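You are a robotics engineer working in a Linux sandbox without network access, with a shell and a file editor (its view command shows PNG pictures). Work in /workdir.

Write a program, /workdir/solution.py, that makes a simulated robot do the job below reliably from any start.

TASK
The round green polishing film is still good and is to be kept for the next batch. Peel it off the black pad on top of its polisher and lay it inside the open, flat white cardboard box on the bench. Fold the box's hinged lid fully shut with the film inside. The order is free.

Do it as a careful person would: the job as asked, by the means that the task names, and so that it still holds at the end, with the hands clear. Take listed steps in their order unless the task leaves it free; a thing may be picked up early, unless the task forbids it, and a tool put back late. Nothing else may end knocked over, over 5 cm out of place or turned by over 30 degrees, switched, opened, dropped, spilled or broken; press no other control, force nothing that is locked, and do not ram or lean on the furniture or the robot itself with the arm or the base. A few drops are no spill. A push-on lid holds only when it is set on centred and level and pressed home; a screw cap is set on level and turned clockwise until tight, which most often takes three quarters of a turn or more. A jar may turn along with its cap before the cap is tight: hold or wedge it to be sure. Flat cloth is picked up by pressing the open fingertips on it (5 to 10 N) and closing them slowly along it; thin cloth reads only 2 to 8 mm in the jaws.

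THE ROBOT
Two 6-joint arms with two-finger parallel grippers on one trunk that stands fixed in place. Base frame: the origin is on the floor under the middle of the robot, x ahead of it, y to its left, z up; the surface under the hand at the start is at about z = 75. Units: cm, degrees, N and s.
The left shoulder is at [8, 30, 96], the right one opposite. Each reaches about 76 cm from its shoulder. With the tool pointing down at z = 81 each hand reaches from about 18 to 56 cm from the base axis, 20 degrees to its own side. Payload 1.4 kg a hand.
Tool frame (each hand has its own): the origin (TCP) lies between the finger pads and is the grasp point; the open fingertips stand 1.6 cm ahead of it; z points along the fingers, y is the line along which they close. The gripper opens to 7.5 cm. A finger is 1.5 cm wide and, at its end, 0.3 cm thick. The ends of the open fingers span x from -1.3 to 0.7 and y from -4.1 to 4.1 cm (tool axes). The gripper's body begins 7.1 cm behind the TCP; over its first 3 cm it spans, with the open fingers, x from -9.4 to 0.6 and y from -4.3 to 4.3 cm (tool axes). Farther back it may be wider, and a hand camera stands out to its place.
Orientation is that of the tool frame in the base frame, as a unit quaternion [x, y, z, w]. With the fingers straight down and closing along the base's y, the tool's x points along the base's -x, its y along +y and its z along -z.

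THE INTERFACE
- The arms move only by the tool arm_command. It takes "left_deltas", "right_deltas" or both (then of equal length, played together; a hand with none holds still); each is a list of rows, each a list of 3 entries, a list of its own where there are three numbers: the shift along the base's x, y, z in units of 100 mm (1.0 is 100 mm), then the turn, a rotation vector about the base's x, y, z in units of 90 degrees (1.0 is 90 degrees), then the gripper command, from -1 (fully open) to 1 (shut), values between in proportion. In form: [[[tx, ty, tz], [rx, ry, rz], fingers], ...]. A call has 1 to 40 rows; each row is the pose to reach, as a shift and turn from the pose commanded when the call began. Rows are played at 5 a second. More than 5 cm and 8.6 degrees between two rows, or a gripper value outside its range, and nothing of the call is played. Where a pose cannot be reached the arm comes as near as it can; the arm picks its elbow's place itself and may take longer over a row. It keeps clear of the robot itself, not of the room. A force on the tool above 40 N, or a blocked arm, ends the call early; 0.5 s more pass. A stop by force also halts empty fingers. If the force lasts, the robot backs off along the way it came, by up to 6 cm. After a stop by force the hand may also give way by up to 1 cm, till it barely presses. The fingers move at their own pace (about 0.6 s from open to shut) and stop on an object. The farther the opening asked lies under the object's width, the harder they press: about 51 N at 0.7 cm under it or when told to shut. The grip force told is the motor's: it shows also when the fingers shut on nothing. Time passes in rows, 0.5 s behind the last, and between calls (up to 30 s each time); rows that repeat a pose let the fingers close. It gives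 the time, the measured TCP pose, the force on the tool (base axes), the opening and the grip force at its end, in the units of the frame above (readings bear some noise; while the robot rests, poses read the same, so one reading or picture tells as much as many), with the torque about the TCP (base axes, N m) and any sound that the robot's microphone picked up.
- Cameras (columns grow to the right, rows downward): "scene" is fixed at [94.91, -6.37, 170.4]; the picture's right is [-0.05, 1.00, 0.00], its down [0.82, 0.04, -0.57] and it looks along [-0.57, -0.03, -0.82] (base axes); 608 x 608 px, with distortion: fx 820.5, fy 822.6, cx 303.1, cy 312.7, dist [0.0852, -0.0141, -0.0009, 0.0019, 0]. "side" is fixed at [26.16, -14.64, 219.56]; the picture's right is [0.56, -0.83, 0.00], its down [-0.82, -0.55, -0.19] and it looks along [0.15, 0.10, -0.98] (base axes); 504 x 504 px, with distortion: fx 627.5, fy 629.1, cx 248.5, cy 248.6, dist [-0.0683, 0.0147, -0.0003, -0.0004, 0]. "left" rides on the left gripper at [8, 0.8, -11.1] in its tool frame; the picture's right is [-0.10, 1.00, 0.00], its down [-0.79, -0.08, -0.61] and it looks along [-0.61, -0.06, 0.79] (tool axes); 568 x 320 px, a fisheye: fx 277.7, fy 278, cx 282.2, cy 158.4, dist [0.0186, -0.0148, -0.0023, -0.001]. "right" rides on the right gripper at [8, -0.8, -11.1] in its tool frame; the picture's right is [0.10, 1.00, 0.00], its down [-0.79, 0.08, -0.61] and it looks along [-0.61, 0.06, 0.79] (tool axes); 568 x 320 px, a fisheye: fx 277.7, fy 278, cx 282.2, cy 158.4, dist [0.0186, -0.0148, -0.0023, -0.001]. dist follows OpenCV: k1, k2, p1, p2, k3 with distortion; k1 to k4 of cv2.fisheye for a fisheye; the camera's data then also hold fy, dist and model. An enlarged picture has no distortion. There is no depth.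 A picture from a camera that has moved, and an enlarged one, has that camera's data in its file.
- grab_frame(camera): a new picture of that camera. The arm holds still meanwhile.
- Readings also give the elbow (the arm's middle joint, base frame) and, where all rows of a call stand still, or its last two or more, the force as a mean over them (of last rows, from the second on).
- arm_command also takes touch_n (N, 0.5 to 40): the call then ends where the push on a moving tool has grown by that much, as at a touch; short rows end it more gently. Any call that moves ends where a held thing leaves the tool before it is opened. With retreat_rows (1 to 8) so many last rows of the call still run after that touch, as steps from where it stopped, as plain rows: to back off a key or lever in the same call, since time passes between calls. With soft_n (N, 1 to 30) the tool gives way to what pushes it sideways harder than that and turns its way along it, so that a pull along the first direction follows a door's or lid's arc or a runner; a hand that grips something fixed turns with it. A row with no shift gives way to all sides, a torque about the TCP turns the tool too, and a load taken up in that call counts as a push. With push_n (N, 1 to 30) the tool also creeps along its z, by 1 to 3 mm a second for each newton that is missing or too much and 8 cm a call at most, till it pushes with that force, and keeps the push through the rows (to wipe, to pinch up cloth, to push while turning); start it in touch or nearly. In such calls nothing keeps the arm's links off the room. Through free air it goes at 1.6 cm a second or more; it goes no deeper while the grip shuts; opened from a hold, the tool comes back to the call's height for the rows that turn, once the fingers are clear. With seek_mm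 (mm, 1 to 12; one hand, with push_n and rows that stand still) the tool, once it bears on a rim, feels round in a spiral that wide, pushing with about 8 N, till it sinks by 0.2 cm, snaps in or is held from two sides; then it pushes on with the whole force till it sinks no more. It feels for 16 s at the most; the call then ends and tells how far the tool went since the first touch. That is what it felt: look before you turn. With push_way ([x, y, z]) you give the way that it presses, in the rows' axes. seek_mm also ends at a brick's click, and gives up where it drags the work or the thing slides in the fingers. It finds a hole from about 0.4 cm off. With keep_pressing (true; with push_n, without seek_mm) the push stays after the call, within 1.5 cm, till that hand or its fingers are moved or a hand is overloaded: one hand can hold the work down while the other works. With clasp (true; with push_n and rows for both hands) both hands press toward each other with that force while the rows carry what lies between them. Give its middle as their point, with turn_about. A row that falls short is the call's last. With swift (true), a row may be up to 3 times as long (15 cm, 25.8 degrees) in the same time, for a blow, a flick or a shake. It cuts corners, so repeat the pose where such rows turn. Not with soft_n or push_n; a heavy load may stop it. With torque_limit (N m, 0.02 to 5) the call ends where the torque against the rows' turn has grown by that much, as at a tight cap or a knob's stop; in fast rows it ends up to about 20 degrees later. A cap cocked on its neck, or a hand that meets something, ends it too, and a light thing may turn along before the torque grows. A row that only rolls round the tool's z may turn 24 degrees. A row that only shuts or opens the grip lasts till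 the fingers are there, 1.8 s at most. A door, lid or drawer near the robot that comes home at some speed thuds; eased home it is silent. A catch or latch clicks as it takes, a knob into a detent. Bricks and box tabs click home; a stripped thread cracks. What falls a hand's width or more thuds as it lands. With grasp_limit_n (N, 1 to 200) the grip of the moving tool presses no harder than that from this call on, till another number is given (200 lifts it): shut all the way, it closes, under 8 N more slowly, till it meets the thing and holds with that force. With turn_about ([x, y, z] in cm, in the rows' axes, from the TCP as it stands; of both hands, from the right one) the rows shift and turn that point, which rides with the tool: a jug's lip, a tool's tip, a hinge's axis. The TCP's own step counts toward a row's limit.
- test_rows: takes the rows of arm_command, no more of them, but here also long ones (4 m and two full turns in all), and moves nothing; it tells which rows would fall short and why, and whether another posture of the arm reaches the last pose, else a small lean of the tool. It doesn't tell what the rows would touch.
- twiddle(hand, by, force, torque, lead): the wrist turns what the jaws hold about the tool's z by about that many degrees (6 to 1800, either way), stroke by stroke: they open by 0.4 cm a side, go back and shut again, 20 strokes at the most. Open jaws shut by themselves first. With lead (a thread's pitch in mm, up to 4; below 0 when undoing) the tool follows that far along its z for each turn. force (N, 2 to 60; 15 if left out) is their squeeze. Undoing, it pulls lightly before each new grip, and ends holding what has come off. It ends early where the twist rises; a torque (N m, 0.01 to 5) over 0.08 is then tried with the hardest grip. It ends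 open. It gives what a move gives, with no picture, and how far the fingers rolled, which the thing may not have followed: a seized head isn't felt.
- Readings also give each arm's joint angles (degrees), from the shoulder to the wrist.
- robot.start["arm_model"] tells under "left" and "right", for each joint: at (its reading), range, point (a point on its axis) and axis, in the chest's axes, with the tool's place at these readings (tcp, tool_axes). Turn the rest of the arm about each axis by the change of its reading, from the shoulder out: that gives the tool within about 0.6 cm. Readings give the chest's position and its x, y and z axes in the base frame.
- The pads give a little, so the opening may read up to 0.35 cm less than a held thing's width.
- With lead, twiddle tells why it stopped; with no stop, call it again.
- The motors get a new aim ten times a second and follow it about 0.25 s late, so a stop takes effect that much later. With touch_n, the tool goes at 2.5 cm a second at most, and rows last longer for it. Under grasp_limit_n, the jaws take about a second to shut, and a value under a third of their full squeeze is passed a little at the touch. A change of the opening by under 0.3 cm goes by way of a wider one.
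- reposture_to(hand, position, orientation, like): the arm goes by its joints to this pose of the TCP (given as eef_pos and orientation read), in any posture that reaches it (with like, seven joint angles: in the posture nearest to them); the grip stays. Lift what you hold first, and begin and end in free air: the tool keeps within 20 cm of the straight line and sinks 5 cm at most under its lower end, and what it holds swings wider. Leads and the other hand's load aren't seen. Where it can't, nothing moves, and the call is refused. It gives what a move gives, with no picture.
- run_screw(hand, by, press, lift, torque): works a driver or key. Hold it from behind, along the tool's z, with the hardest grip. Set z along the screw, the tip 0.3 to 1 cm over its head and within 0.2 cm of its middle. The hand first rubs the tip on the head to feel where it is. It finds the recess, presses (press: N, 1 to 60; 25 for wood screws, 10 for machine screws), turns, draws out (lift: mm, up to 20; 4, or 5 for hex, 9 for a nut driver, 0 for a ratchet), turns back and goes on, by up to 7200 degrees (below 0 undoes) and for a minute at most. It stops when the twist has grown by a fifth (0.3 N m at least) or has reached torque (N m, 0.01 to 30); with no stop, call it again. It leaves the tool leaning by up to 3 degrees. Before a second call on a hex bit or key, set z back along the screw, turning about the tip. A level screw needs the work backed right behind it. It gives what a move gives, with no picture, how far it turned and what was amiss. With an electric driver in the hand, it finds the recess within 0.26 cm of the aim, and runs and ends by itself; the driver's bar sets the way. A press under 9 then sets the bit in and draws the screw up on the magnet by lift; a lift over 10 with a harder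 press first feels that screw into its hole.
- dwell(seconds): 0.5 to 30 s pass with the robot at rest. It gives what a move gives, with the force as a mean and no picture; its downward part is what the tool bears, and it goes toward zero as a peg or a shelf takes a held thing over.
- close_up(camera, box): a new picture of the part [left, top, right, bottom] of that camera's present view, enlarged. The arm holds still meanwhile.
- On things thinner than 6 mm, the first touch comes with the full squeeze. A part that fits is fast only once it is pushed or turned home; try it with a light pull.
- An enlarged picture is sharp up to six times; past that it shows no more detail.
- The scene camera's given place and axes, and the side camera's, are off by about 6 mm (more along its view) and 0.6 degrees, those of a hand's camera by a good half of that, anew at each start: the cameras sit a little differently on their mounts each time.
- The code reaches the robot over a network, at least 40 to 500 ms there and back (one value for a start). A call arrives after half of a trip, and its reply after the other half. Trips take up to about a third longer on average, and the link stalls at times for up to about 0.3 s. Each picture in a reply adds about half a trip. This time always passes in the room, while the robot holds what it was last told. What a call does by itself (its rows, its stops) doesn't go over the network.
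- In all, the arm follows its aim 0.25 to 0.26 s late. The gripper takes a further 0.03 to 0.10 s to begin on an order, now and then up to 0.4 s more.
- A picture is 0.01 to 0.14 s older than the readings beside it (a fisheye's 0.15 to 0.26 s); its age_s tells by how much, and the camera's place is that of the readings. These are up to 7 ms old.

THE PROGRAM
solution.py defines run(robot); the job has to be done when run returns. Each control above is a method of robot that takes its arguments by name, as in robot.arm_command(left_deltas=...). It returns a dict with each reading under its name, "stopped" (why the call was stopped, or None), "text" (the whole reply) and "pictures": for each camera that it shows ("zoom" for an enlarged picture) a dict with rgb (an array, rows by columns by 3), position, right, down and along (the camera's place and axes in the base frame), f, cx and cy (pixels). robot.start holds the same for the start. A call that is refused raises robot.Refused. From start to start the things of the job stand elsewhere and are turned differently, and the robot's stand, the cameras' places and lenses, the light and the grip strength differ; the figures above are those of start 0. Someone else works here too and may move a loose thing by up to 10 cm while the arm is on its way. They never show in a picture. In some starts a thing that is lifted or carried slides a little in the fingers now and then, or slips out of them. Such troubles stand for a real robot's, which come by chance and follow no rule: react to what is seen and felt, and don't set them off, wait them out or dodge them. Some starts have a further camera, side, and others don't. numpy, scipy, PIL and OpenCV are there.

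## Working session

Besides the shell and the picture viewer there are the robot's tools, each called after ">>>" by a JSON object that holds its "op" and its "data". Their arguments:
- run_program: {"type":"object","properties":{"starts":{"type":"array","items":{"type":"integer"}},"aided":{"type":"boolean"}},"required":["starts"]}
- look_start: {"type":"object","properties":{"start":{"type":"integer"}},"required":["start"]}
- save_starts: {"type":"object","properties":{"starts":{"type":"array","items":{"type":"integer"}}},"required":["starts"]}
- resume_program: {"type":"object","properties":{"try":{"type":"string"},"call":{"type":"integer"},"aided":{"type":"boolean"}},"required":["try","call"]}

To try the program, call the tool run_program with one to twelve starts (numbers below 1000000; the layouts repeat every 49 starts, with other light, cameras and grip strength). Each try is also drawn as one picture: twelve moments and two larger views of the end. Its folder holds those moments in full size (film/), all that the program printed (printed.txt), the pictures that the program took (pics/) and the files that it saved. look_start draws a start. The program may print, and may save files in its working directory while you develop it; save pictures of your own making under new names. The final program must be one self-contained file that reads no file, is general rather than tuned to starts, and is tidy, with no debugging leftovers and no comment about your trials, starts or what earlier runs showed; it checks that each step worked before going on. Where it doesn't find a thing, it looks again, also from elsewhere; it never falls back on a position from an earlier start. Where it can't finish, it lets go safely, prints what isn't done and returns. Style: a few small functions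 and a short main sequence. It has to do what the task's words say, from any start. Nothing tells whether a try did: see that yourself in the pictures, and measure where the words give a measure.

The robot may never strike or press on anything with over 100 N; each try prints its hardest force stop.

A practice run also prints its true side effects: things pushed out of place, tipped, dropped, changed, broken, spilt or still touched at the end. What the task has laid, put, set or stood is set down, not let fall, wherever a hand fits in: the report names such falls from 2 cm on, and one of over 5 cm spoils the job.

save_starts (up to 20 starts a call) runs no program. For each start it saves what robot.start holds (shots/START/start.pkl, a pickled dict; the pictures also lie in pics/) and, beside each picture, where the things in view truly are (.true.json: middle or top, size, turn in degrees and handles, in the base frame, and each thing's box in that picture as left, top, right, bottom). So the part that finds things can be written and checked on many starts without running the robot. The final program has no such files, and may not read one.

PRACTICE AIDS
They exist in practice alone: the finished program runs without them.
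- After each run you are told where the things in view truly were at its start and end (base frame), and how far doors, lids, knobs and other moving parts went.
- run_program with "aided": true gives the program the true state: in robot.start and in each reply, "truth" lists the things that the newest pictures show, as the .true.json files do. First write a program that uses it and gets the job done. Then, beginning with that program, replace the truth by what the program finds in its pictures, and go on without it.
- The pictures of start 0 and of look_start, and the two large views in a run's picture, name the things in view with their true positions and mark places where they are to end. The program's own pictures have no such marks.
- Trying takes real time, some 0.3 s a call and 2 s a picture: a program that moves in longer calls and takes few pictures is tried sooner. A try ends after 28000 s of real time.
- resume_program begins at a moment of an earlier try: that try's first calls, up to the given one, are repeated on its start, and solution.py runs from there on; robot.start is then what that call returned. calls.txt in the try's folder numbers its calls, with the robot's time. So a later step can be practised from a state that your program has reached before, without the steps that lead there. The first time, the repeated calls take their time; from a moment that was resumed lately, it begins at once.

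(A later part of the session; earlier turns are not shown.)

View /workdir/dev/m1.png

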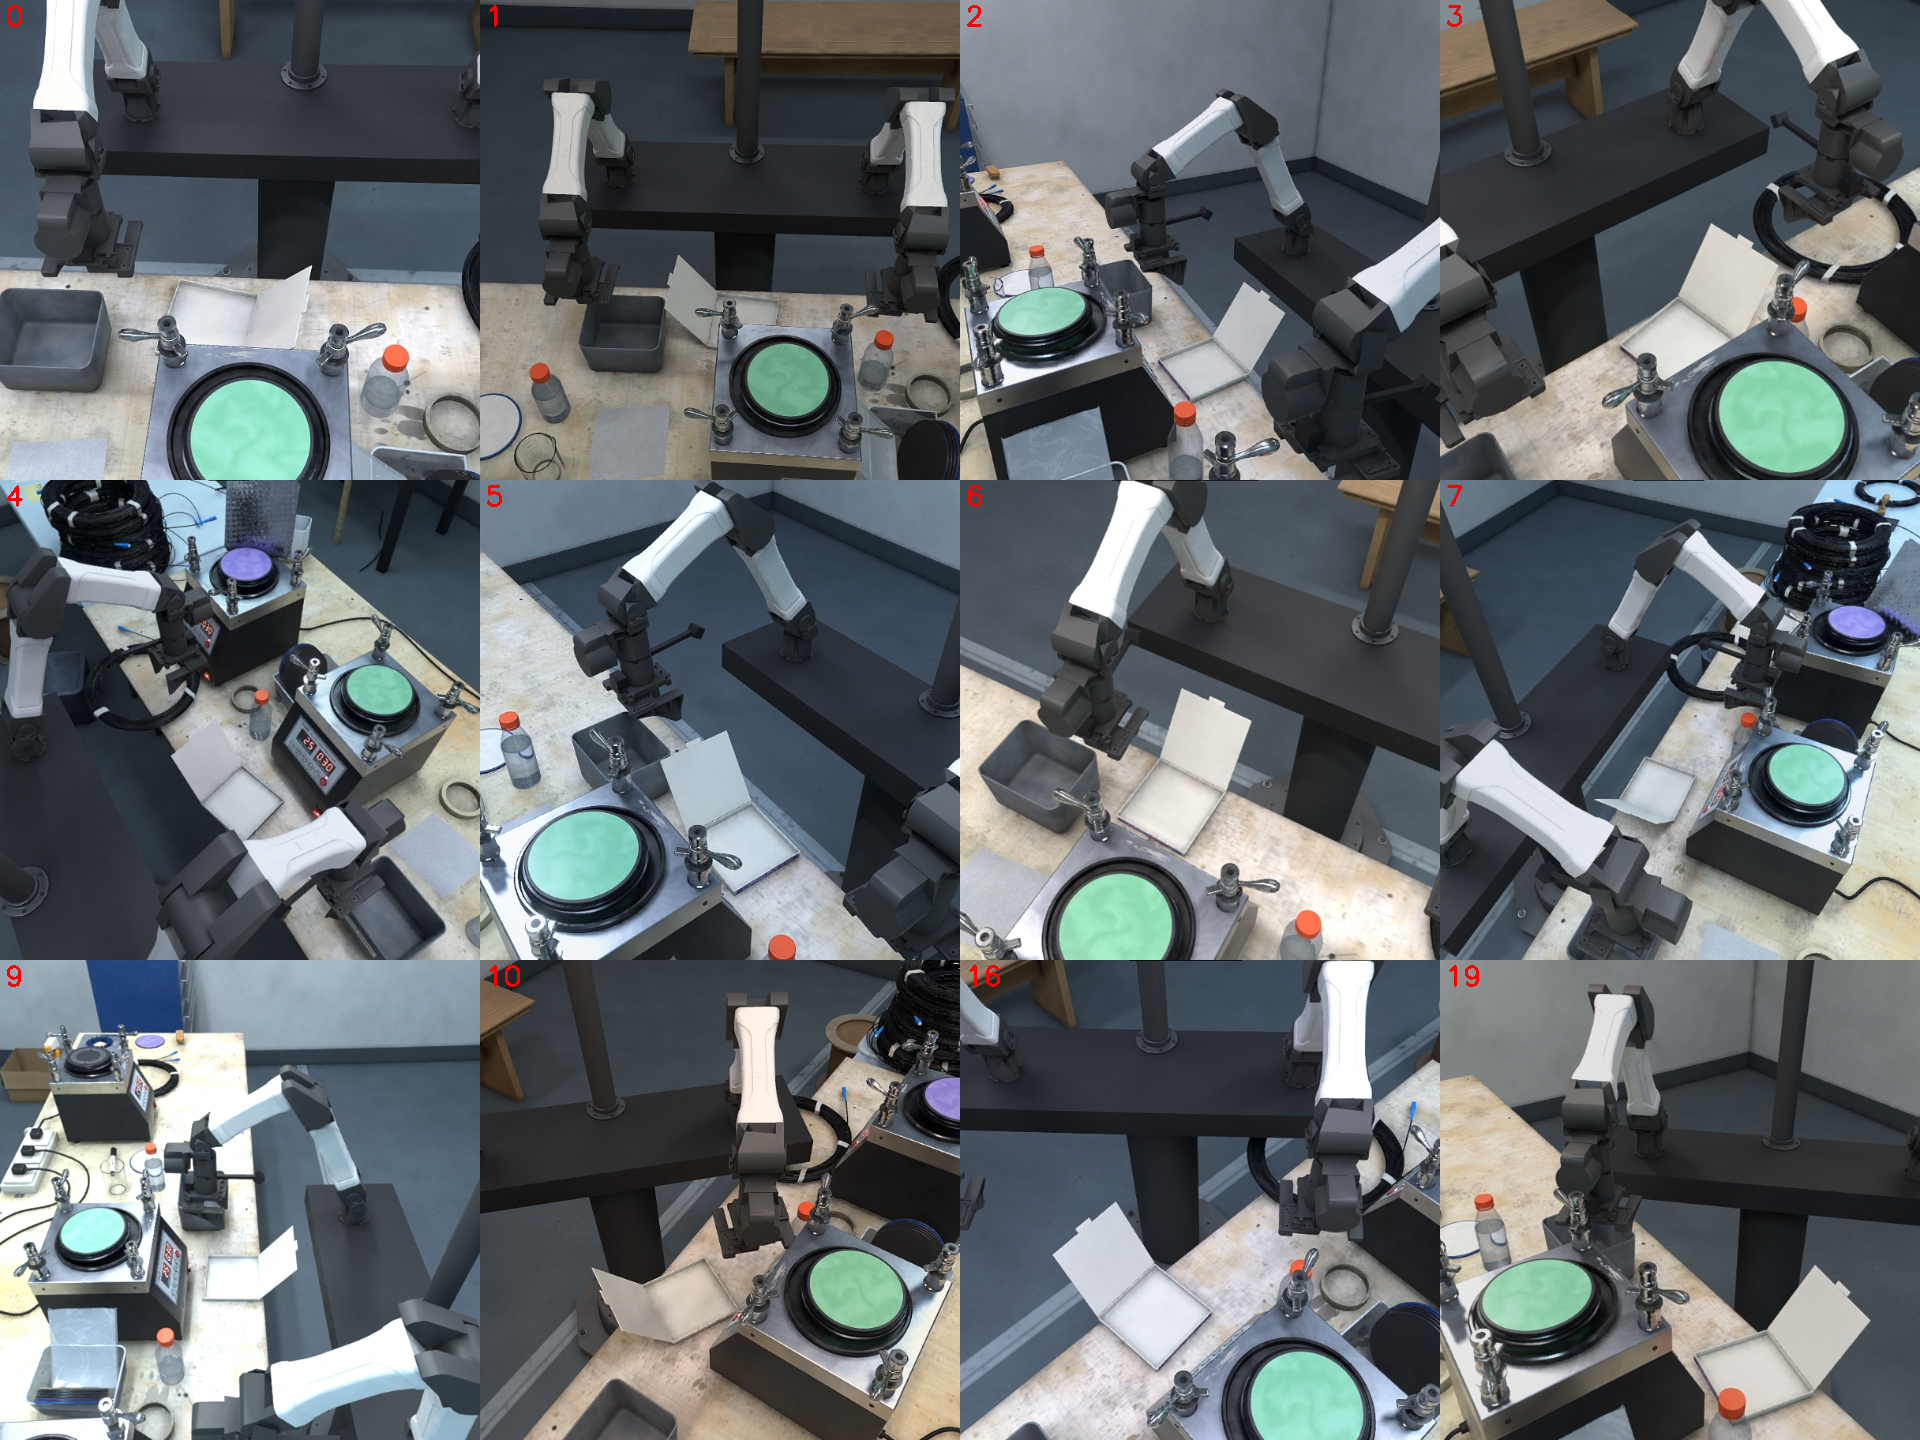

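View /workdir/dev/m2.png

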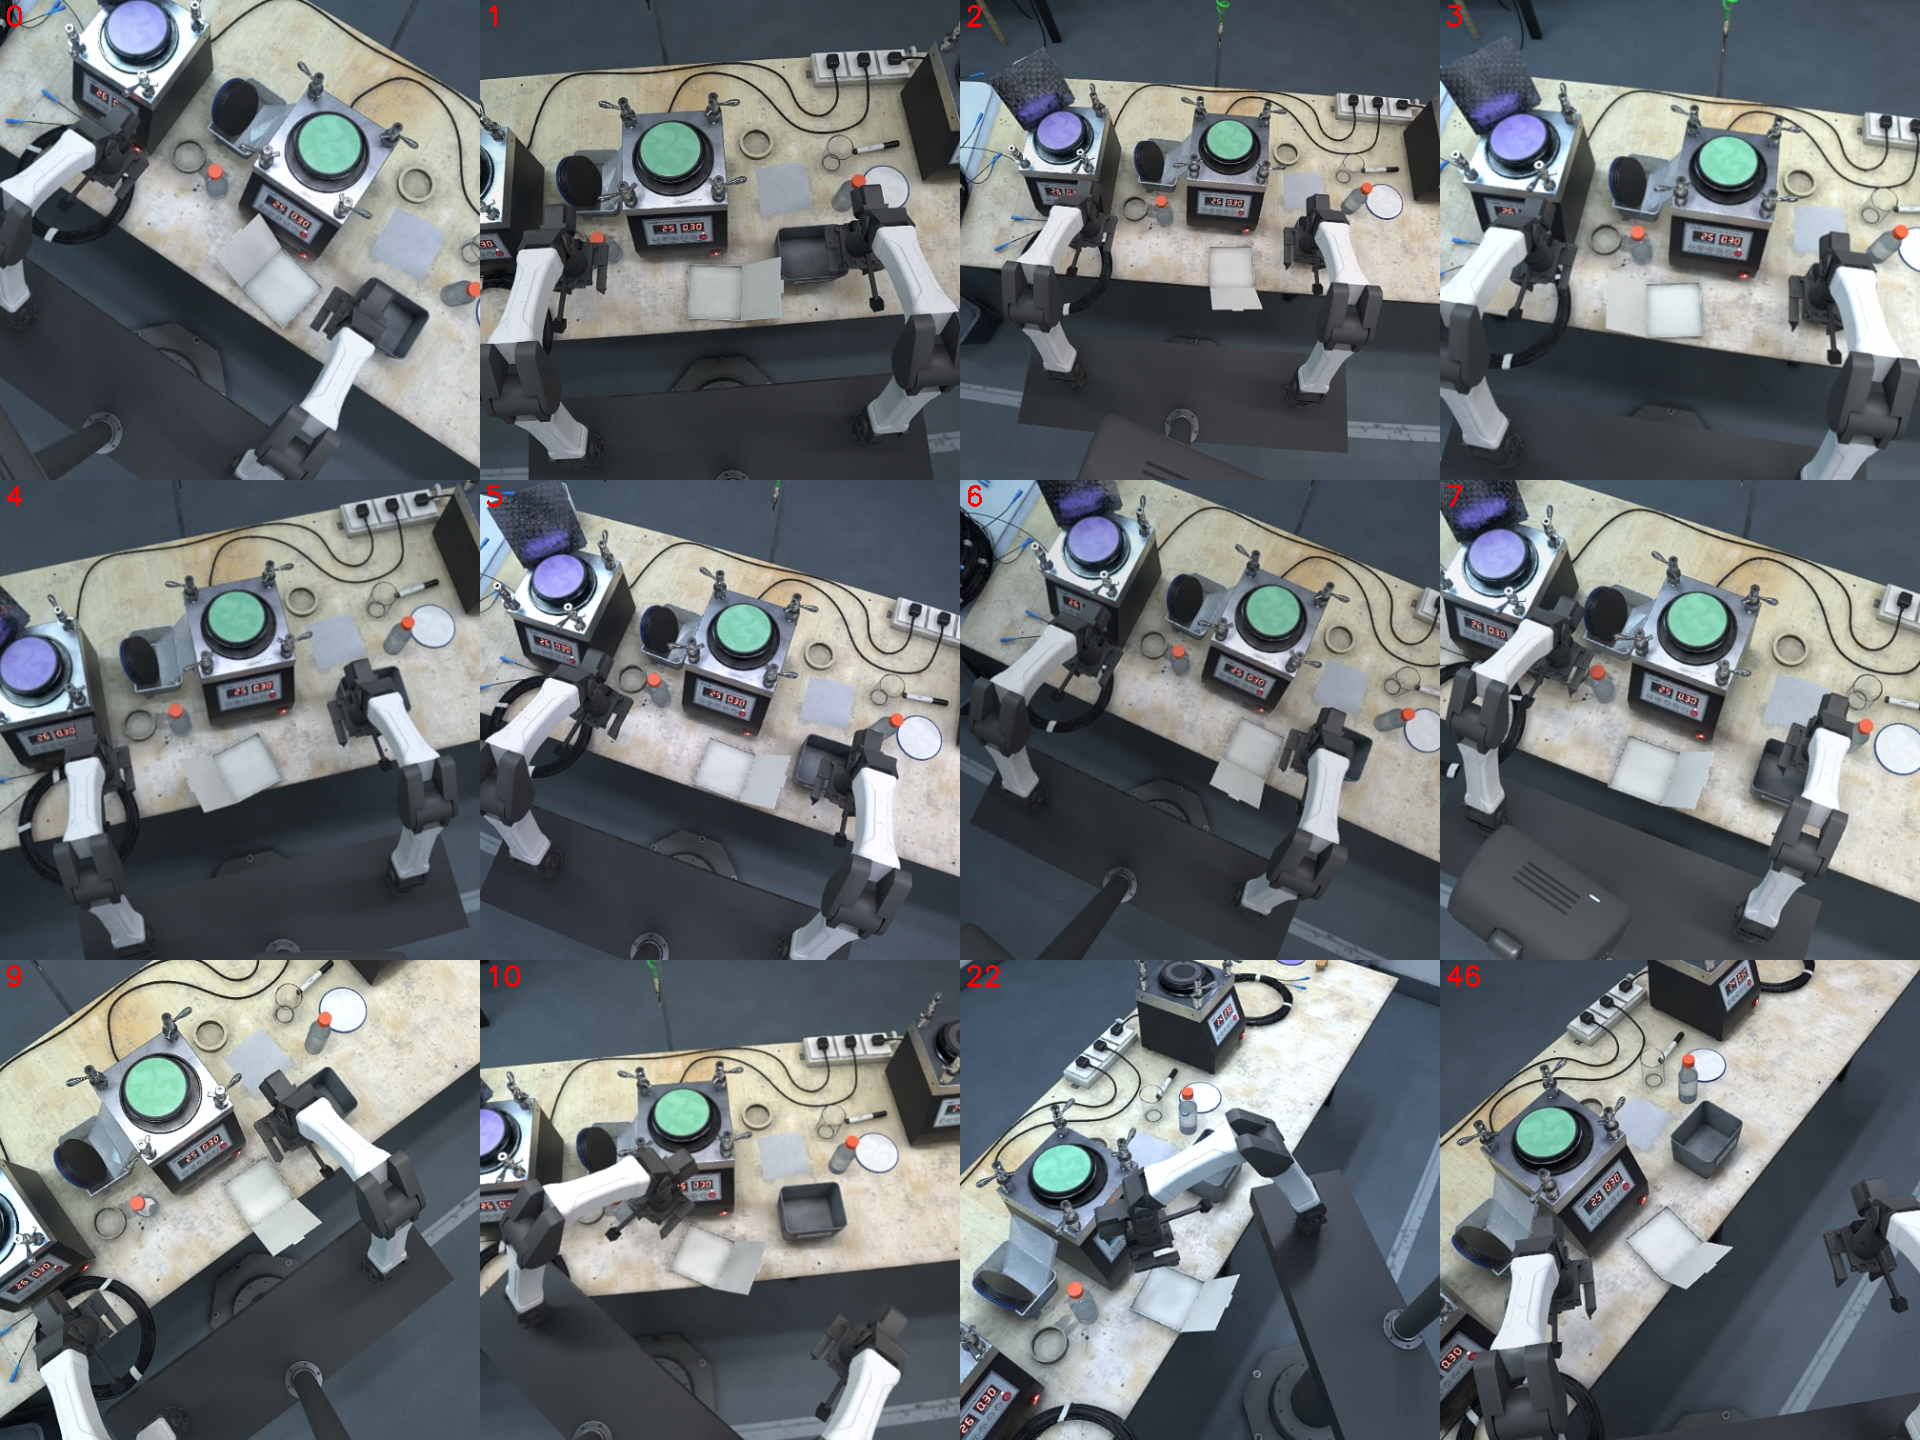

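```bash
cd /workdir; cat > solution.py <<'E'
import numpy as np, cv2
def proj(p,X):
    d=np.asarray(X,float)-p['position']
    x,y,z=d@p['right'],d@p['down'],d@p['along']
    return p['cx']+p['f']*x/z,p['cy']+p['f']*y/z
def run(robot):
    T={t['name']:t for t in robot.start['truth']}
    for cam in ('scene','side'):
        p=robot.start['pictures'][cam]
        for X,r in ((T['polishing film']['centre'],11),(T['lapping film box']['centre'],16),(T['film box lid']['handles'][0],6),(robot.start['right_eef_pos'],16)):
            u,v=proj(p,X); R=r*p['f']/np.linalg.norm(np.array(X)-p['position'])
            h,w=p['rgb'].shape[:2]
            box=[int(max(0,u-R)),int(max(0,v-R)),int(min(w,u+R)),int(min(h,v+R))]
            try:
                o=robot.close_up(camera=cam,box=box)
                print(cam,box,o['text'][:300],{k:(v if k!='rgb' else v.shape) for k,v in o['pictures']['zoom'].items()})
            except Exception as e: print(e)
    print(robot.start['truth'])
    print(dir(robot))
E
```

```text
(no output)
```

>>> {"op": "run_program", "data": {"starts": [2], "aided": true}}

```text
start 2: the program ran to its end; ended at 1 s after 8 calls; force stops 0; side effects: none; picture: runs/004_start2/film.png
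truly, at the start (base frame, cm): polishing film middle [71.8, -6.9, 101.9]; lapping film box middle [41.7, -11.3, 75.7], turned 95.0 degrees; film box lid middle [30.7, -12.3, 82.3], turned to 125.0 degrees (shut 0.0, open 125.0); waste water tub middle [51.0, -38.5, 80.0], turned -90.0 degrees; mains switch middle [53.4, 33.4, 78.5], turned to 12.0 degrees (shut -12.0, open 12.0); short-tailed cable coil middle [37.4, 42.3, 76.1], turned -90.0 degrees; mains switch middle [53.9, -15.2, 78.5], turned to 12.0 degrees (shut -12.0, open 12.0); mode key middle [55.4, 47.4, 87.0], slid to -0.0 (shut 0.0, open 0.1); start key middle [55.9, -12.5, 87.0], slid to -0.0 (shut 0.0, open 0.1); masking tape roll middle [59.4, 22.3, 76.0], turned -60.0 degrees; bottle cap middle [56.3, 11.7, 90.2], turned -70.0 degrees; front right clamp lever middle [59.7, 32.4, 104.3], turned to 112.0 degrees (shut 0.0, open 115.0); water bottle middle [56.3, 11.7, 82.8], turned -70.0 degrees; clear key middle [55.9, -10.3, 87.0], slid to -0.0 (shut 0.0, open 0.1); cable tail middle [52.1, 50.4, 77.2]; jog key middle [56.0, -8.0, 87.0], slid to -0.0 (shut 0.0, open 0.1)
truly, at the end (base frame, cm): polishing film middle [71.8, -6.9, 101.9]; lapping film box middle [41.7, -11.3, 75.7], turned 95.0 degrees; film box lid middle [30.7, -12.3, 82.3], turned to 125.0 degrees (shut 0.0, open 125.0); waste water tub middle [51.0, -38.5, 80.0], turned -90.0 degrees; mains switch middle [53.4, 33.4, 78.5], turned to 12.0 degrees (shut -12.0, open 12.0); short-tailed cable coil middle [37.4, 42.3, 76.1], turned -90.0 degrees; mains switch middle [53.9, -15.2, 78.5], turned to 12.0 degrees (shut -12.0, open 12.0); mode key middle [55.4, 47.4, 87.0], slid to -0.0 (shut 0.0, open 0.1); start key middle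 [55.9, -12.5, 87.0], slid to -0.0 (shut 0.0, open 0.1); masking tape roll middle [59.4, 22.3, 76.0], turned -60.0 degrees; bottle cap middle [56.3, 11.7, 90.2], turned -70.0 degrees; front right clamp lever middle [59.7, 32.4, 104.3], turned to 112.0 degrees (shut 0.0, open 115.0); water bottle middle [56.3, 11.7, 82.8], turned -70.0 degrees; clear key middle [55.9, -10.3, 87.0], slid to -0.0 (shut 0.0, open 0.1); cable tail middle [52.1, 50.4, 77.2]; jog key middle [56.0, -8.0, 87.0], slid to -0.0 (shut 0.0, open 0.1)
truly, parts that move: film box lid turns from 0 (shut) to 125 (open) degrees: 125 at the start, 125 to 125 on the way, 125 at the end; mains switch turns from -12 (shut) to 12 (open) degrees: 12 at the start, 12 to 12 on the way, 12 at the end; mains switch turns from -12 (shut) to 12 (open) degrees: 12 at the start, 12 to 12 on the way, 12 at the end; mode key slides from 0 (shut) to 1 (open) mm: -0 at the start, -0 to -0 on the way, -0 at the end; start key slides from 0 (shut) to 1 (open) mm: -0 at the start, -0 to -0 on the way, -0 at the end; front right clamp lever turns from 0 (shut) to 115 (open) degrees: 112 at the start, 112 to 112 on the way, 112 at the end; clear key slides from 0 (shut) to 1 (open) mm: -0 at the start, -0 to -0 on the way, -0 at the end; jog key slides from 0 (shut) to 1 (open) mm: -0 at the start, -0 to -0 on the way, -0 at the end
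5.0, 85.0]}, {'name': 'mains switch', 'centre': [53.4, 33.4, 78.5], 'handles': [[53.0, 33.3, 78.5]], 'moves': 'turns', 'axis': [0.0, 0.0, 1.0], 'pivot': [53.4, 33.4, 78.5], 'now': 12.0, 'shut_open': [-12.0, 12.0]}, {'name': 'short-tailed cable coil', 'centre': [37.4, 42.3, 76.1], 'size': [31.2, 31.2, 2.2], 'yaw': -90.0, 'tilt': 0, 'foot_top_z': [75.0, 77.2]}, {'name': 'mains switch', 'centre': [53.9, -15.2, 78.5], 'handles': [[53.5, -15.3, 78.5]], 'moves': 'turns', 'axis': [0.0, 0.0, 1.0], 'pivot': [53.9, -15.2, 78.5], 'now': 12.0, 'shut_open': [-12.0, 12.0]}, {'name': 'mode key', 'centre': [55.4, 47.4, 87.0], 'handles': [[55.3, 47.4, 87.0]], 'moves': 'slides', 'axis': [0.91, 0.0, -0.43], 'now': -0.0, 'shut_open': [0.0, 0.1]}, {'name': 'start key', 'centre': [55.9, -12.5, 87.0], 'handles': [[55.8, -12.5, 87.0]], 'moves': 'slides', 'axis': [0.91, -0.01, -0.43], 'now': -0.0, 'shut_open': [0.0, 0.1]}, {'name': 'masking tape roll', 'centre': [59.4, 22.3, 76.0], 'size': [8.7, 8.7, 2.0], 'yaw': -60.0, 'tilt': 0, 'foot_top_z': [75.0, 77.0]}, {'name': 'bottle cap', 'centre': [56.3, 11.7, 90.2], 'size': [3.3, 3.3, 1.4], 'yaw': -70.0, 'tilt': 0, 'foot_top_z': [89.5, 90.9]}, {'name': 'front right clamp lever', 'centre': [59.7, 32.4, 104.3], 'handles': [[56.9, 33.2, 105.1]], 'moves': 'turns', 'axis': [0.0, 0.0, -1.0], 'pivot': [61.1, 32.2, 103.0], 'now': 112.0, 'shut_open': [0.0, 115.0]}, {'name': 'water bottle', 'centre': [56.3, 11.7, 82.8], 'size': [5.5, 5.5, 15.6], 'yaw': -70.0, 'tilt': 0, 'foot_top_z': [75.0, 90.6]}, {'name': 'clear key', 'centre': [55.9, -10.3, 87.0], 'handles': [[55.9, -10.3, 87.0]], 'moves': 'slides', 'axis': [0.91, -0.01, -0.43], 'now': -0.0, 'shut_open': [0.0, 0.1]}, {'name': 'cable tail', 'centre': [52.1, 50.4, 77.2], 'corners': [[52.5, 58.9, 76.4], [52.5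, 58.9, 76.4], [51.5, 41.8, 77.1], [51.5, 41.8, 77.1]], 'top_z': 77.6}, {'name': 'jog key', 'centre': [56.0, -8.0, 87.0], 'handles': [[55.9, -8.0, 87.0]], 'moves': 'slides', 'axis': [0.91, -0.01, -0.43], 'now': -0.0, 'shut_open': [0.0, 0.1]}]
['Refused', '__class__', '__delattr__', '__dict__', '__dir__', '__doc__', '__eq__', '__firstlineno__', '__format__', '__ge__', '__getattr__', '__getattribute__', '__getstate__', '__gt__', '__hash__', '__init__', '__init_subclass__', '__le__', '__lt__', '__module__', '__ne__', '__new__', '__reduce__', '__reduce_ex__', '__repr__', '__setattr__', '__sizeof__', '__static_attributes__', '__str__', '__subclasshook__', '__weakref__', '_answer', '_n', 'start']
```

```bash
cd /workdir; ls -R runs/004_start2 | head -50; cat runs/004_start2/calls.txt | head; head -c 1500 runs/004_start2/printed.txt; cat > dev/mont.py <<'E'
import sys,cv2,numpy as np
out=sys.argv[1]; ncol=int(sys.argv[2]); W=int(sys.argv[3]); fs=sys.argv[4:]
ims=[]
for f in fs:
    im=cv2.imread(f); h,w=im.shape[:2]; im=cv2.resize(im,(W,int(W*h/w)),interpolation=cv2.INTER_AREA if W<w else cv2.INTER_CUBIC)
    cv2.putText(im,f.split('/')[-1][:-4],(5,18),0,0.55,(0,0,255),2); ims.append(im)
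while len(ims)%ncol: ims.append(ims[0]*0)
rows=[]
for i in range(0,len(ims),ncol):
    r=ims[i:i+ncol]; H=max(a.shape[0] for a in r)
    rows.append(np.hstack([np.pad(a,((0,H-a.shape[0]),(0,0),(0,0))) for a in r]))
cv2.imwrite(out,np.vstack(rows))
E
python3 dev/mont.py dev/m.png 4 480 runs/004_start2/pics/*zoom.png
```

```text
runs/004_start2:
calls.txt
film
film.png
pics
printed.txt
solution.py

runs/004_start2/film:
00_0s.png
01_0s.png
02_0s.png
03_0s.png
04_0s.png
05_0s.png
06_1s.png
07_1s.png
08_1s.png
09_1s.png
10_1s.png
11_1s.png

runs/004_start2/pics:
000_left.json
000_left.png
000_right.json
000_right.png
000_scene.json
000_scene.png
000_side.json
000_side.png
001_zoom.json
001_zoom.png
002_zoom.json
002_zoom.png
003_zoom.json
003_zoom.png
004_zoom.json
004_zoom.png
005_zoom.json
005_zoom.png
006_zoom.json
006_zoom.png
007_zoom.json
007_zoom.png
008_zoom.json
008_zoom.png
1 0.1 s close_up
2 0.2 s close_up
3 0.4 s close_up
4 0.5 s close_up
5 0.7 s close_up
6 0.8 s close_up
7 0.9 s close_up
8 1.0 s close_up
scene [21, 304, 191, 474] 3.61 times; it has an f, cx and cy of its own {'position': array([ 79.96,  64.81, 147.82]), 'right': array([-0.8976,  0.4409,  0.    ]), 'down': array([ 0.2028,  0.4128, -0.8879]), 'along': array([-0.3915, -0.797 , -0.4599]), 'f': 2383.9, 'cx': 1007.7, 'cy': 31.1, 'age_s': 0.135, 'rgb': (608, 608, 3)}
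scene [213, 368, 402, 558] 3.22 times; it has an f, cx and cy of its own {'position': array([ 79.96,  64.81, 147.82]), 'right': array([-0.8976,  0.4409,  0.    ]), 'down': array([ 0.2028,  0.4128, -0.8879]), 'along': array([-0.3915, -0.797 , -0.4599]), 'f': 2131.2, 'cx': 290.1, 'cy': -175.3, 'age_s': 0.118, 'rgb': (608, 608, 3)}
scene [350, 337, 422, 408] 8.48 times; it has an f, cx and cy of its own {'position': array([ 79.96,  64.81, 147.82]), 'right': array([-0.8976,  0.4409,  0.    ]), 'down': array([ 0.2028,  0.4128, -0.8879]), 'along': array([-0.3915, -0.797 , -0.4599]), 'f': 5604.7, 'cx': -396.7, 'cy': -200.8, 'age_s': 0.125, 'rgb': (608, 608, 3)}
scene [182, 253, 359, 431] 3.43 times; it has an f, cx and cy of its own {'position': array([ 79.96,  64.81, 147.82]), 'right': array([-0.8976,  0.4409,  0.    ]), 'down': array([ 0.2028,  0.4128, -0.8879]), 'along': array([-0.3915, -0.797 , -0.4599]), 'f': 2267.4, 'cx': 415.5, 'cy': 204.0, 'age_s': 0.112, 'rgb': (608, 608, 3)}
side [243, 106, 323, 186] 6.19 times; it has an f, cx and cy of its own {'position': array([ 11.76,  -2.59, 189.49]), 'right': array([ 0.0816, -0.9967,  0.    ]), 'down': array([
```

View /workdir/dev/m.png

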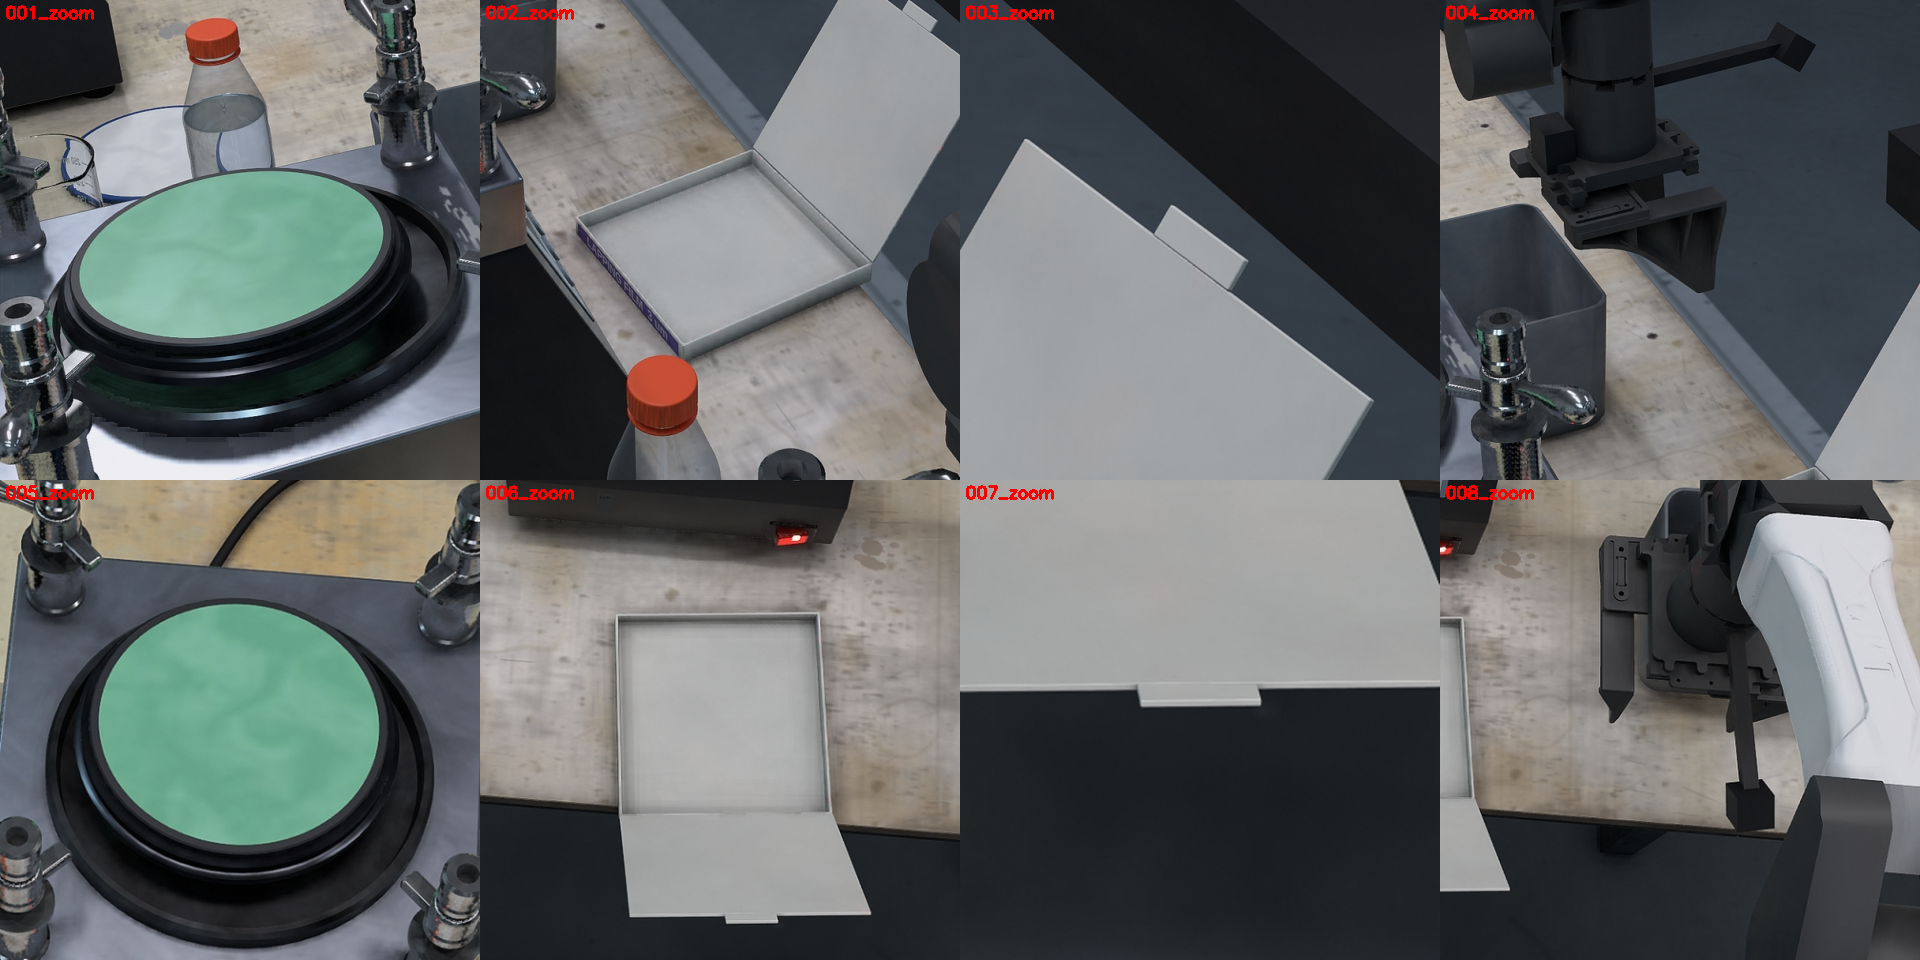

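```bash
cd /workdir; cat > dev/lib.py <<'E'
import pickle,json,glob,os
import numpy as np, cv2
def load(s):
    d=pickle.load(open(f'/workdir/shots/{s}/start.pkl','rb'))
    T=[]
    for f in sorted(glob.glob(f'/workdir/shots/{s}/pics/*.true.json')):
        for t in json.load(open(f))['things']:
            if not any(u['name']==t['name'] and u['centre']==t['centre'] for u in T): T.append(t)
    return d,T
def get(T,n): return next(t for t in T if t['name']==n)
def loadpic(f):
    p=json.load(open(f[:-4]+'.json'))
    for k in ('position','right','down','along','dist'):
        if k in p: p[k]=np.array(p[k],float)
    p['rgb']=cv2.imread(f)[:,:,::-1].copy()
    return p
def axes(p): return np.array([p['right'],p['down'],p['along']])
def project(p,X):
    c=(np.atleast_2d(X)-p['position'])@axes(p).T
    K=np.array([[p['f'],0,p['cx']],[0,p.get('fy',p['f']),p['cy']],[0,0,1.]])
    if p.get('model')=='fisheye':
        r=np.hypot(c[:,0],c[:,1]); th=np.arctan2(r,c[:,2]); k=p['dist']
        td=th*(1+k[0]*th**2+k[1]*th**4+k[2]*th**6+k[3]*th**8)
        return c[:,:2]*(td/np.maximum(r,1e-9))[:,None]*[K[0,0],K[1,1]]+K[:2,2]
    return cv2.projectPoints(c,np.zeros(3),np.zeros(3),K,np.array(p.get('dist',np.zeros(5)),float))[0][:,0]
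def rays(p,uv):
    uv=np.atleast_2d(uv).astype(float)
    K=np.array([[p['f'],0,p['cx']],[0,p.get('fy',p['f']),p['cy']],[0,0,1.]])
    if p.get('model')=='fisheye': n=cv2.fisheye.undistortPoints(uv[:,None],K,np.array(p['dist'],float))[:,0]
    else: n=cv2.undistortPoints(uv[:,None],K,np.array(p.get('dist',np.zeros(5)),float))[:,0]
    d=np.c_[n,np.ones(len(n))]@axes(p)
    return d/np.linalg.norm(d,axis=1)[:,None]
def tri(obs):
    A=np.zeros((3,3));b=np.zeros(3)
    for p,uv in obs:
        d=rays(p,uv)[0];M=np.eye(3)-np.outer(d,d);A+=M;b+=M@p['position']
    return np.linalg.solve(A,b)
E
cat > dev/t1.py <<'E'
from lib import *
S={}
for s in range(49):
    d,T=load(s); f=get(T,'polishing film'); c=np.array(f['centre'])
    if abs(c[0]%5-1.8)>0.01 or abs(c[1]%5-3.1)>0.01: print('rot',s,f['corners'],d['left_eef_pos'],d['right_eef_pos']); continue
    for t in T:
        if 'box' in t['name'] or 'key' in t['name']: continue
        k=(t['name'],tuple(np.round(np.array(t.get('pivot',t['centre']))-c*[1,1,0],0)))
        S.setdefault(k,[]).append((np.round(np.array(t.get('pivot',t['centre']))-c*[1,1,0],1).tolist(),t.get('size'),t.get('now'),t.get('handles') and np.round(np.array(t['handles'][0])-c*[1,1,0],1).tolist()))
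for k,v in sorted(S.items()): print(k[0],len(v),v[0])
print([ (s,load(s)[0]['left_eef_pos'],load(s)[0]['right_eef_pos']) for s in range(49) if abs(load(s)[0]['right_eef_pos'][0]-40)>2])
E
cd dev; python3 t1.py
```

```text
rot 10 [[67.2, 36.2, 101.9], [58.3, 36.2, 101.9], [58.3, 27.2, 101.9], [67.2, 27.2, 101.9]] [39.05, 21.92, 88.86] [39.72, -30.05, 88.44]
rot 16 [[81.4, 29.1, 101.9], [72.4, 29.1, 101.9], [72.4, 20.2, 101.9], [81.4, 20.2, 101.9]] [39.78, 29.86, 88.57] [39.81, -30.08, 88.44]
rot 19 [[78.6, -31.9, 101.9], [78.6, -22.9, 101.9], [69.7, -22.9, 101.9], [69.7, -31.9, 101.9]] [39.86, 29.99, 88.51] [39.77, -29.74, 88.43]
rot 22 [[64.5, -53.1, 101.9], [64.5, -44.1, 101.9], [55.5, -44.1, 101.9], [55.5, -53.1, 101.9]] [39.77, 29.71, 88.5] [39.87, -30.27, 88.43]
rot 24 [[81.4, 22.1, 101.9], [72.4, 22.1, 101.9], [72.4, 13.1, 101.9], [81.4, 13.1, 101.9]] [49.86, 30.24, 88.78] [39.8, -30.31, 88.43]
rot 46 [[81.4, 36.2, 101.9], [72.4, 36.2, 101.9], [72.4, 27.2, 101.9], [81.4, 27.2, 101.9]] [39.79, 30.32, 88.55] [39.75, -29.96, 88.45]
bottle cap 39 ([-15.5, 18.6, 90.2], [3.3, 3.3, 1.4], None, None)
bottle cap 13 ([-5.8, -43.6, 90.2], [3.3, 3.3, 1.4], None, None)
cable tail 2 ([-24.7, 61.9, 77.2], None, None, None)
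cable tail 7 ([-19.7, 57.3, 77.2], None, None, None)
front left clamp lever 2 ([-10.0, 9.2, 103.0], None, 0.0, [-11.4, 13.2, 105.1])
front right clamp lever 30 ([-10.7, 39.1, 103.0], None, 112.0, [-14.9, 40.1, 105.1])
front right clamp lever 3 ([-10.2, -9.6, 103.0], None, 0.0, [-9.7, -13.9, 105.1])
mains switch 30 ([-17.9, -8.3, 78.5], None, 12.0, [-18.3, -8.4, 78.5])
mains switch 39 ([-18.4, 40.3, 78.5], None, 12.0, [-18.8, 40.2, 78.5])
masking tape roll 39 ([-12.4, 29.2, 76.0], [8.7, 8.7, 2.0], None, None)
polishing film 43 ([0.0, 0.0, 101.9], None, None, None)
short-tailed cable coil 36 ([-34.4, 49.2, 76.1], [31.2, 31.2, 2.2], None, None)
waste water tub 42 ([-20.8, -31.6, 80.0], [16.0, 13.0, 10.0], None, None)
water bottle 29 ([-15.5, 18.6, 82.8], [5.5, 5.5, 15.6], None, None)
water bottle 8 ([-5.8, -43.6, 82.8], [5.5, 5.5, 15.6], None, None)
[]
```

```bash
cd /workdir/dev; cat > t2.py <<'E'
from lib import *
ims=[]
for n in ('001','005'):
    p=loadpic(f'../runs/004_start2/pics/{n}_zoom.png'); im=p['rgb'][:,:,::-1].copy()
    sc=900/im.shape[0]; im=cv2.resize(im,(900,900),interpolation=cv2.INTER_CUBIC)
    c=np.array([71.8,-6.9,101.9]); a=np.linspace(0,2*np.pi,100)
    g=(p['rgb'][...,1].astype(int)-p['rgb'][...,0]>30).astype(np.uint8)
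    cn=max(cv2.findContours(g,0,1)[0],key=len)[:,0]
    d=rays(p,cn);P=p['position']+d*((101.9-p['position'][2])/d[:,2])[:,None]
    sol=np.linalg.lstsq(np.c_[2*P[:,:2],np.ones(len(P))],(P[:,:2]**2).sum(1),rcond=None)[0]
    print(sol[:2],np.sqrt(sol[2]+sol[:2]@sol[:2])); c[:2]=sol[:2]
    def poly(X,col):
        cv2.polylines(im,[np.int32(project(p,X)*sc)],False,col,1)
    for r,z,off in((6.35,0,0),(6.75,0,0),(10,-3.2,-0.7)):
        poly(c+np.c_[r*np.cos(a)+off,r*np.sin(a),a*0+z],(0,0,255))
    for x,y in((-10.2,-9.6),(-10,9.2),(8.6,-9.8),(8.8,9)):
        for z in range(97,109,1):
            u=np.int32(project(p,c*[1,1,0]+[x,y,z])[0]*sc); cv2.circle(im,tuple(map(int,u)),2,(0,255,255),-1); 
            if z%2==0: cv2.putText(im,str(z),(int(u[0])+5,int(u[1])),0,0.4,(0,255,255))
    ims.append(im)
cv2.imwrite('m.png',np.hstack(ims))
E
python3 t2.py
```

```text
[71.88657254 -6.60762011] 6.3000218058065345
[72.05063971 -6.90304561] 6.311346532674167
```

View /workdir/dev/m.png

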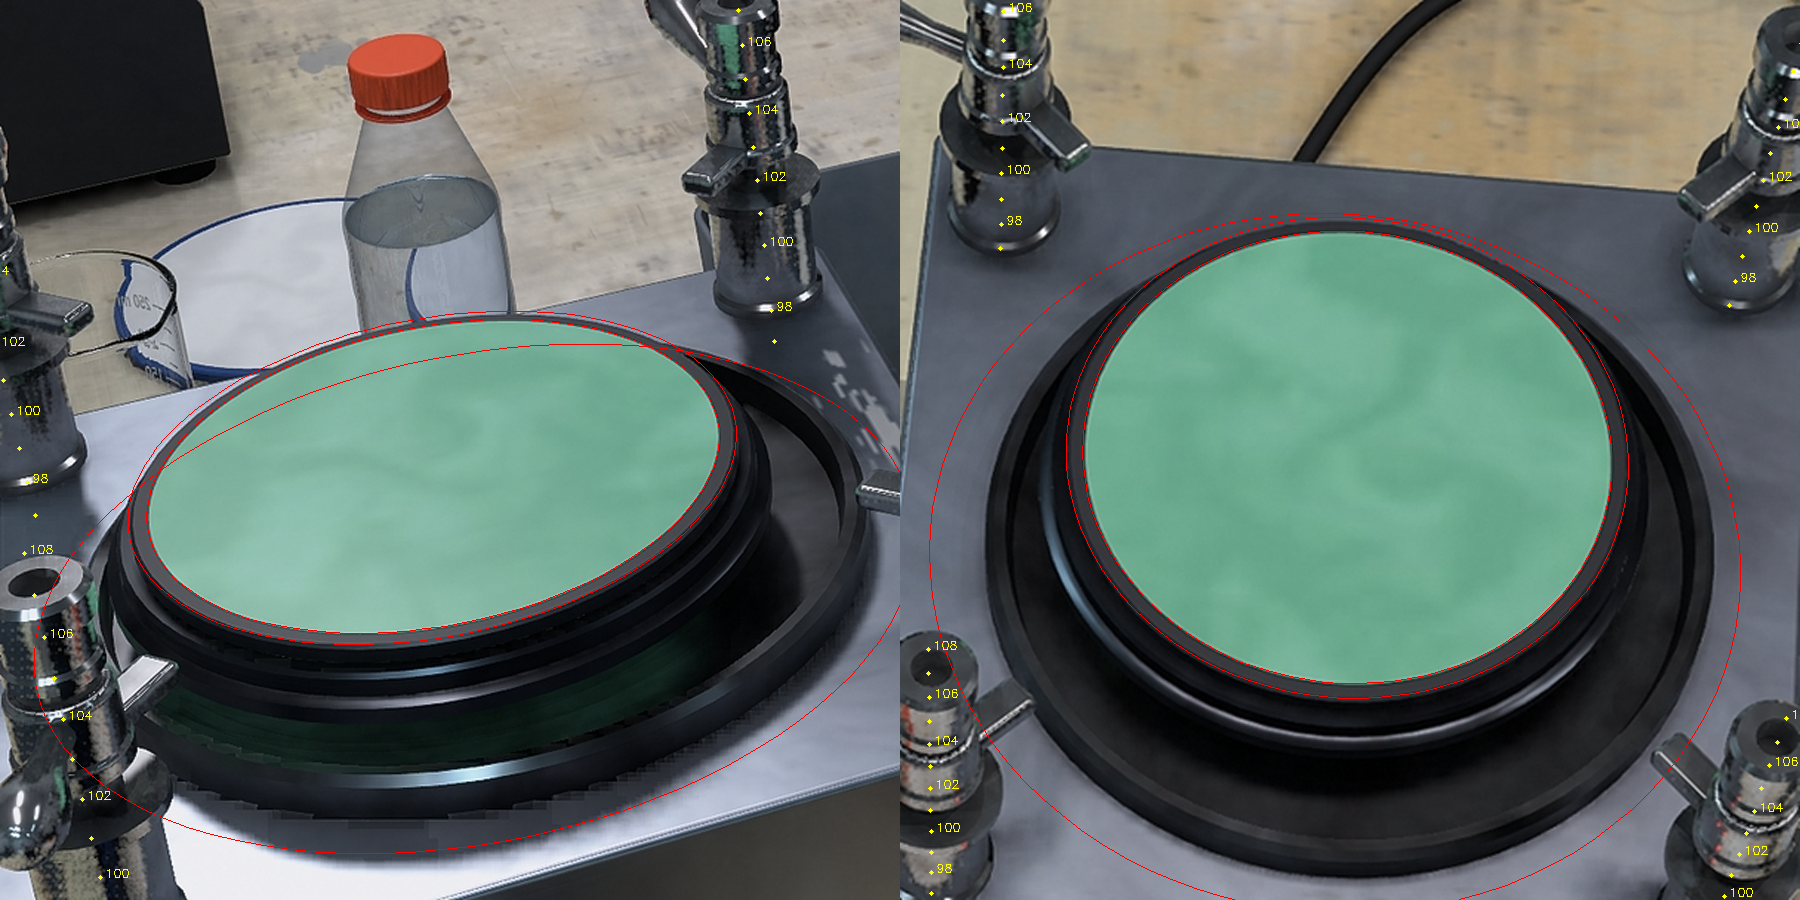

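```bash
cd /workdir/dev; cat > kin.py <<'E'
import numpy as np
from scipy.spatial.transform import Rotation as Rot
from scipy.optimize import least_squares
class Kin:
    def __init__(s,start,side):
        m=start['arm_model'][side]; k=[0,1,3,4,5,6]
        s.at=np.array(m['at'])[k]; s.rng=np.array(m['range'])[k]
        s.pt=np.array(m['point'])[k]+start['chest position']; s.ax=np.array(m['axis'])[k]
        s.ax/=np.linalg.norm(s.ax,axis=1)[:,None]
        s.tcp=np.array(m['tcp'])+start['chest position']; s.R=Rot.from_matrix(np.array(m['tool_axes']).T).as_matrix()
    def chain(s,q):
        R=np.eye(3);t=np.zeros(3);out=[]
        Rs=Rot.from_rotvec(s.ax*np.radians(q-s.at)[:,None]).as_matrix()
        for i in range(6):
            t=t+R@(s.pt[i]-Rs[i]@s.pt[i]); R=R@Rs[i]; out.append((R,t))
        return out
    def fk(s,q):
        R,t=s.chain(q)[-1]; return R@s.tcp+t,R@s.R
    def ik(s,p,R,q0=None,margin=0):
        def f(q):
            a,B=s.fk(q); return np.r_[a-p,20*Rot.from_matrix(B@R.T).as_rotvec()]
        lo,hi=s.rng[:,0]+margin,s.rng[:,1]-margin
        r=least_squares(f,np.clip(s.at if q0 is None else q0,lo+1e-3,hi-1e-3),bounds=(lo,hi))
        return r.x,np.linalg.norm(r.fun)
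def tool(yaw,tilt,roll=0):
    return (Rot.from_euler('z',yaw,degrees=True)*Rot.from_euler('y',180-tilt,degrees=True)*Rot.from_euler('z',roll,degrees=True)).as_matrix()
E
cat > t3.py <<'E'
from lib import *; from kin import *
d,T=load(0); K=Kin(d,'right')
np.set_printoptions(precision=1,suppress=True)
print(K.fk(K.at), tool(0,0))
for roll in (0,45,90):
  for tilt in (30,40,45,50,55,60,65,70,80,90):
    best=None
    for r in np.arange(50,80,0.5):
        R=tool(0,tilt,roll); tip=np.array([6+r,-30,101.9]); p=tip-R@[0,0,1.6]
        q,e=K.ik(p,R)
        if e>0.05: break
        best=(r,q)
    print(roll,tilt,best)
E
python3 t3.py
```

```text
(array([ 40.1, -30.1,  89. ]), array([[-1.,  0.,  0.],
       [ 0.,  1.,  0.],
       [-0.,  0., -1.]])) [[-1.  0.  0.]
 [ 0.  1.  0.]
 [-0.  0. -1.]]
0 30 (np.float64(52.5), array([ 0. , 48.2, 25.3, 76.5, 90. ,  0. ]))
0 40 (np.float64(58.0), array([ 0. , 51.4, 24.2, 64.4, 90. ,  0. ]))
0 45 (np.float64(61.0), array([ 0. , 58.3, 13.8, 62.8, 90. ,  0. ]))
0 50 (np.float64(63.5), array([ 0. , 57.4, 19.3, 53.4, 90. ,  0. ]))
0 55 (np.float64(66.0), array([ 0., 59., 20., 46., 90.,  0.]))
0 60 (np.float64(68.5), array([ 0. , 64.2, 13.8, 42. , 90. ,  0. ]))
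0 65 (np.float64(70.5), array([ 0. , 61.9, 22.7, 30.4, 90. ,  0. ]))
0 70 (np.float64(72.5), array([ 0. , 64.1, 22.9, 23. , 90. ,  0. ]))
0 80 (np.float64(76.0), array([ 0. , 73.5, 13.8, 12.7, 90. ,  0. ]))
0 90 (np.float64(78.0), array([ 0. , 73.1, 24.6, -7.8, 90. ,  0. ]))
45 30 (np.float64(54.0), array([-3.7, 49.4, 24.7, 75.9, 88.1, 41.8]))
45 40 (np.float64(59.5), array([-3.5, 53.5, 22.4, 64.2, 87.7, 42.3]))
45 45 (np.float64(62.0), array([-3.5, 53.6, 25.4, 56.1, 87.5, 42.5]))
45 50 (np.float64(64.5), array([-3.4, 55. , 26.3, 48.7, 87.4, 42.8]))
45 55 (np.float64(67.0), array([-3.3, 57.8, 24.9, 42.3, 87.3, 43.1]))
45 60 (np.float64(69.5), array([-3.2, 63.4, 18.1, 38.6, 87.2, 43.4]))
45 65 (np.float64(71.5), array([-3.2, 64. , 21.3, 29.7, 87.1, 43.7]))
45 70 (np.float64(73.5), array([-3.1, 70.1, 13.8, 26.2, 87.1, 43.9]))
45 80 (np.float64(76.5), array([-3. , 74.9, 13.8, 11.3, 87. , 44.5]))
45 90 (np.float64(78.0), array([ -3. ,  72.9,  28. , -10.9,  87. ,  45. ]))
90 30 (np.float64(58.0), array([-5.1, 57.1, 13.8, 79.2, 87.4, 85.6]))
90 40 (np.float64(63.0), array([-4.9, 56.2, 22.1, 61.8, 86.8, 86.2]))
90 45 (np.float64(65.5), array([-4.8, 58.4, 21.6, 55.1, 86.6, 86.6]))
90 50 (np.float64(68.0), array([-4.7, 64.3, 13.8, 52. , 86.4, 87. ]))
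90 55 (np.float64(70.0), array([-4.6, 62.2, 22.5, 40.5, 86.3, 87.4]))
90 60 (np.float64(72.0), array([-4.5, 64.6, 22.1, 33.4, 86.1, 87.8]))
90 65 (np.float64(73.5), array([-4.4, 64.1, 27.8, 23.2, 86. , 88.1]))
90 70 (np.float64(75.0), array([-4.3, 66.3, 28.2, 15.5, 85.9, 88.5]))
90 80 (np.float64(77.5), array([-4.2, 73.9, 23. ,  3.1, 85.8, 89.3]))
90 90 (np.float64(78.5), array([ -4.2,  77.6,  25.6, -13.2,  85.8,  90. ]))
```

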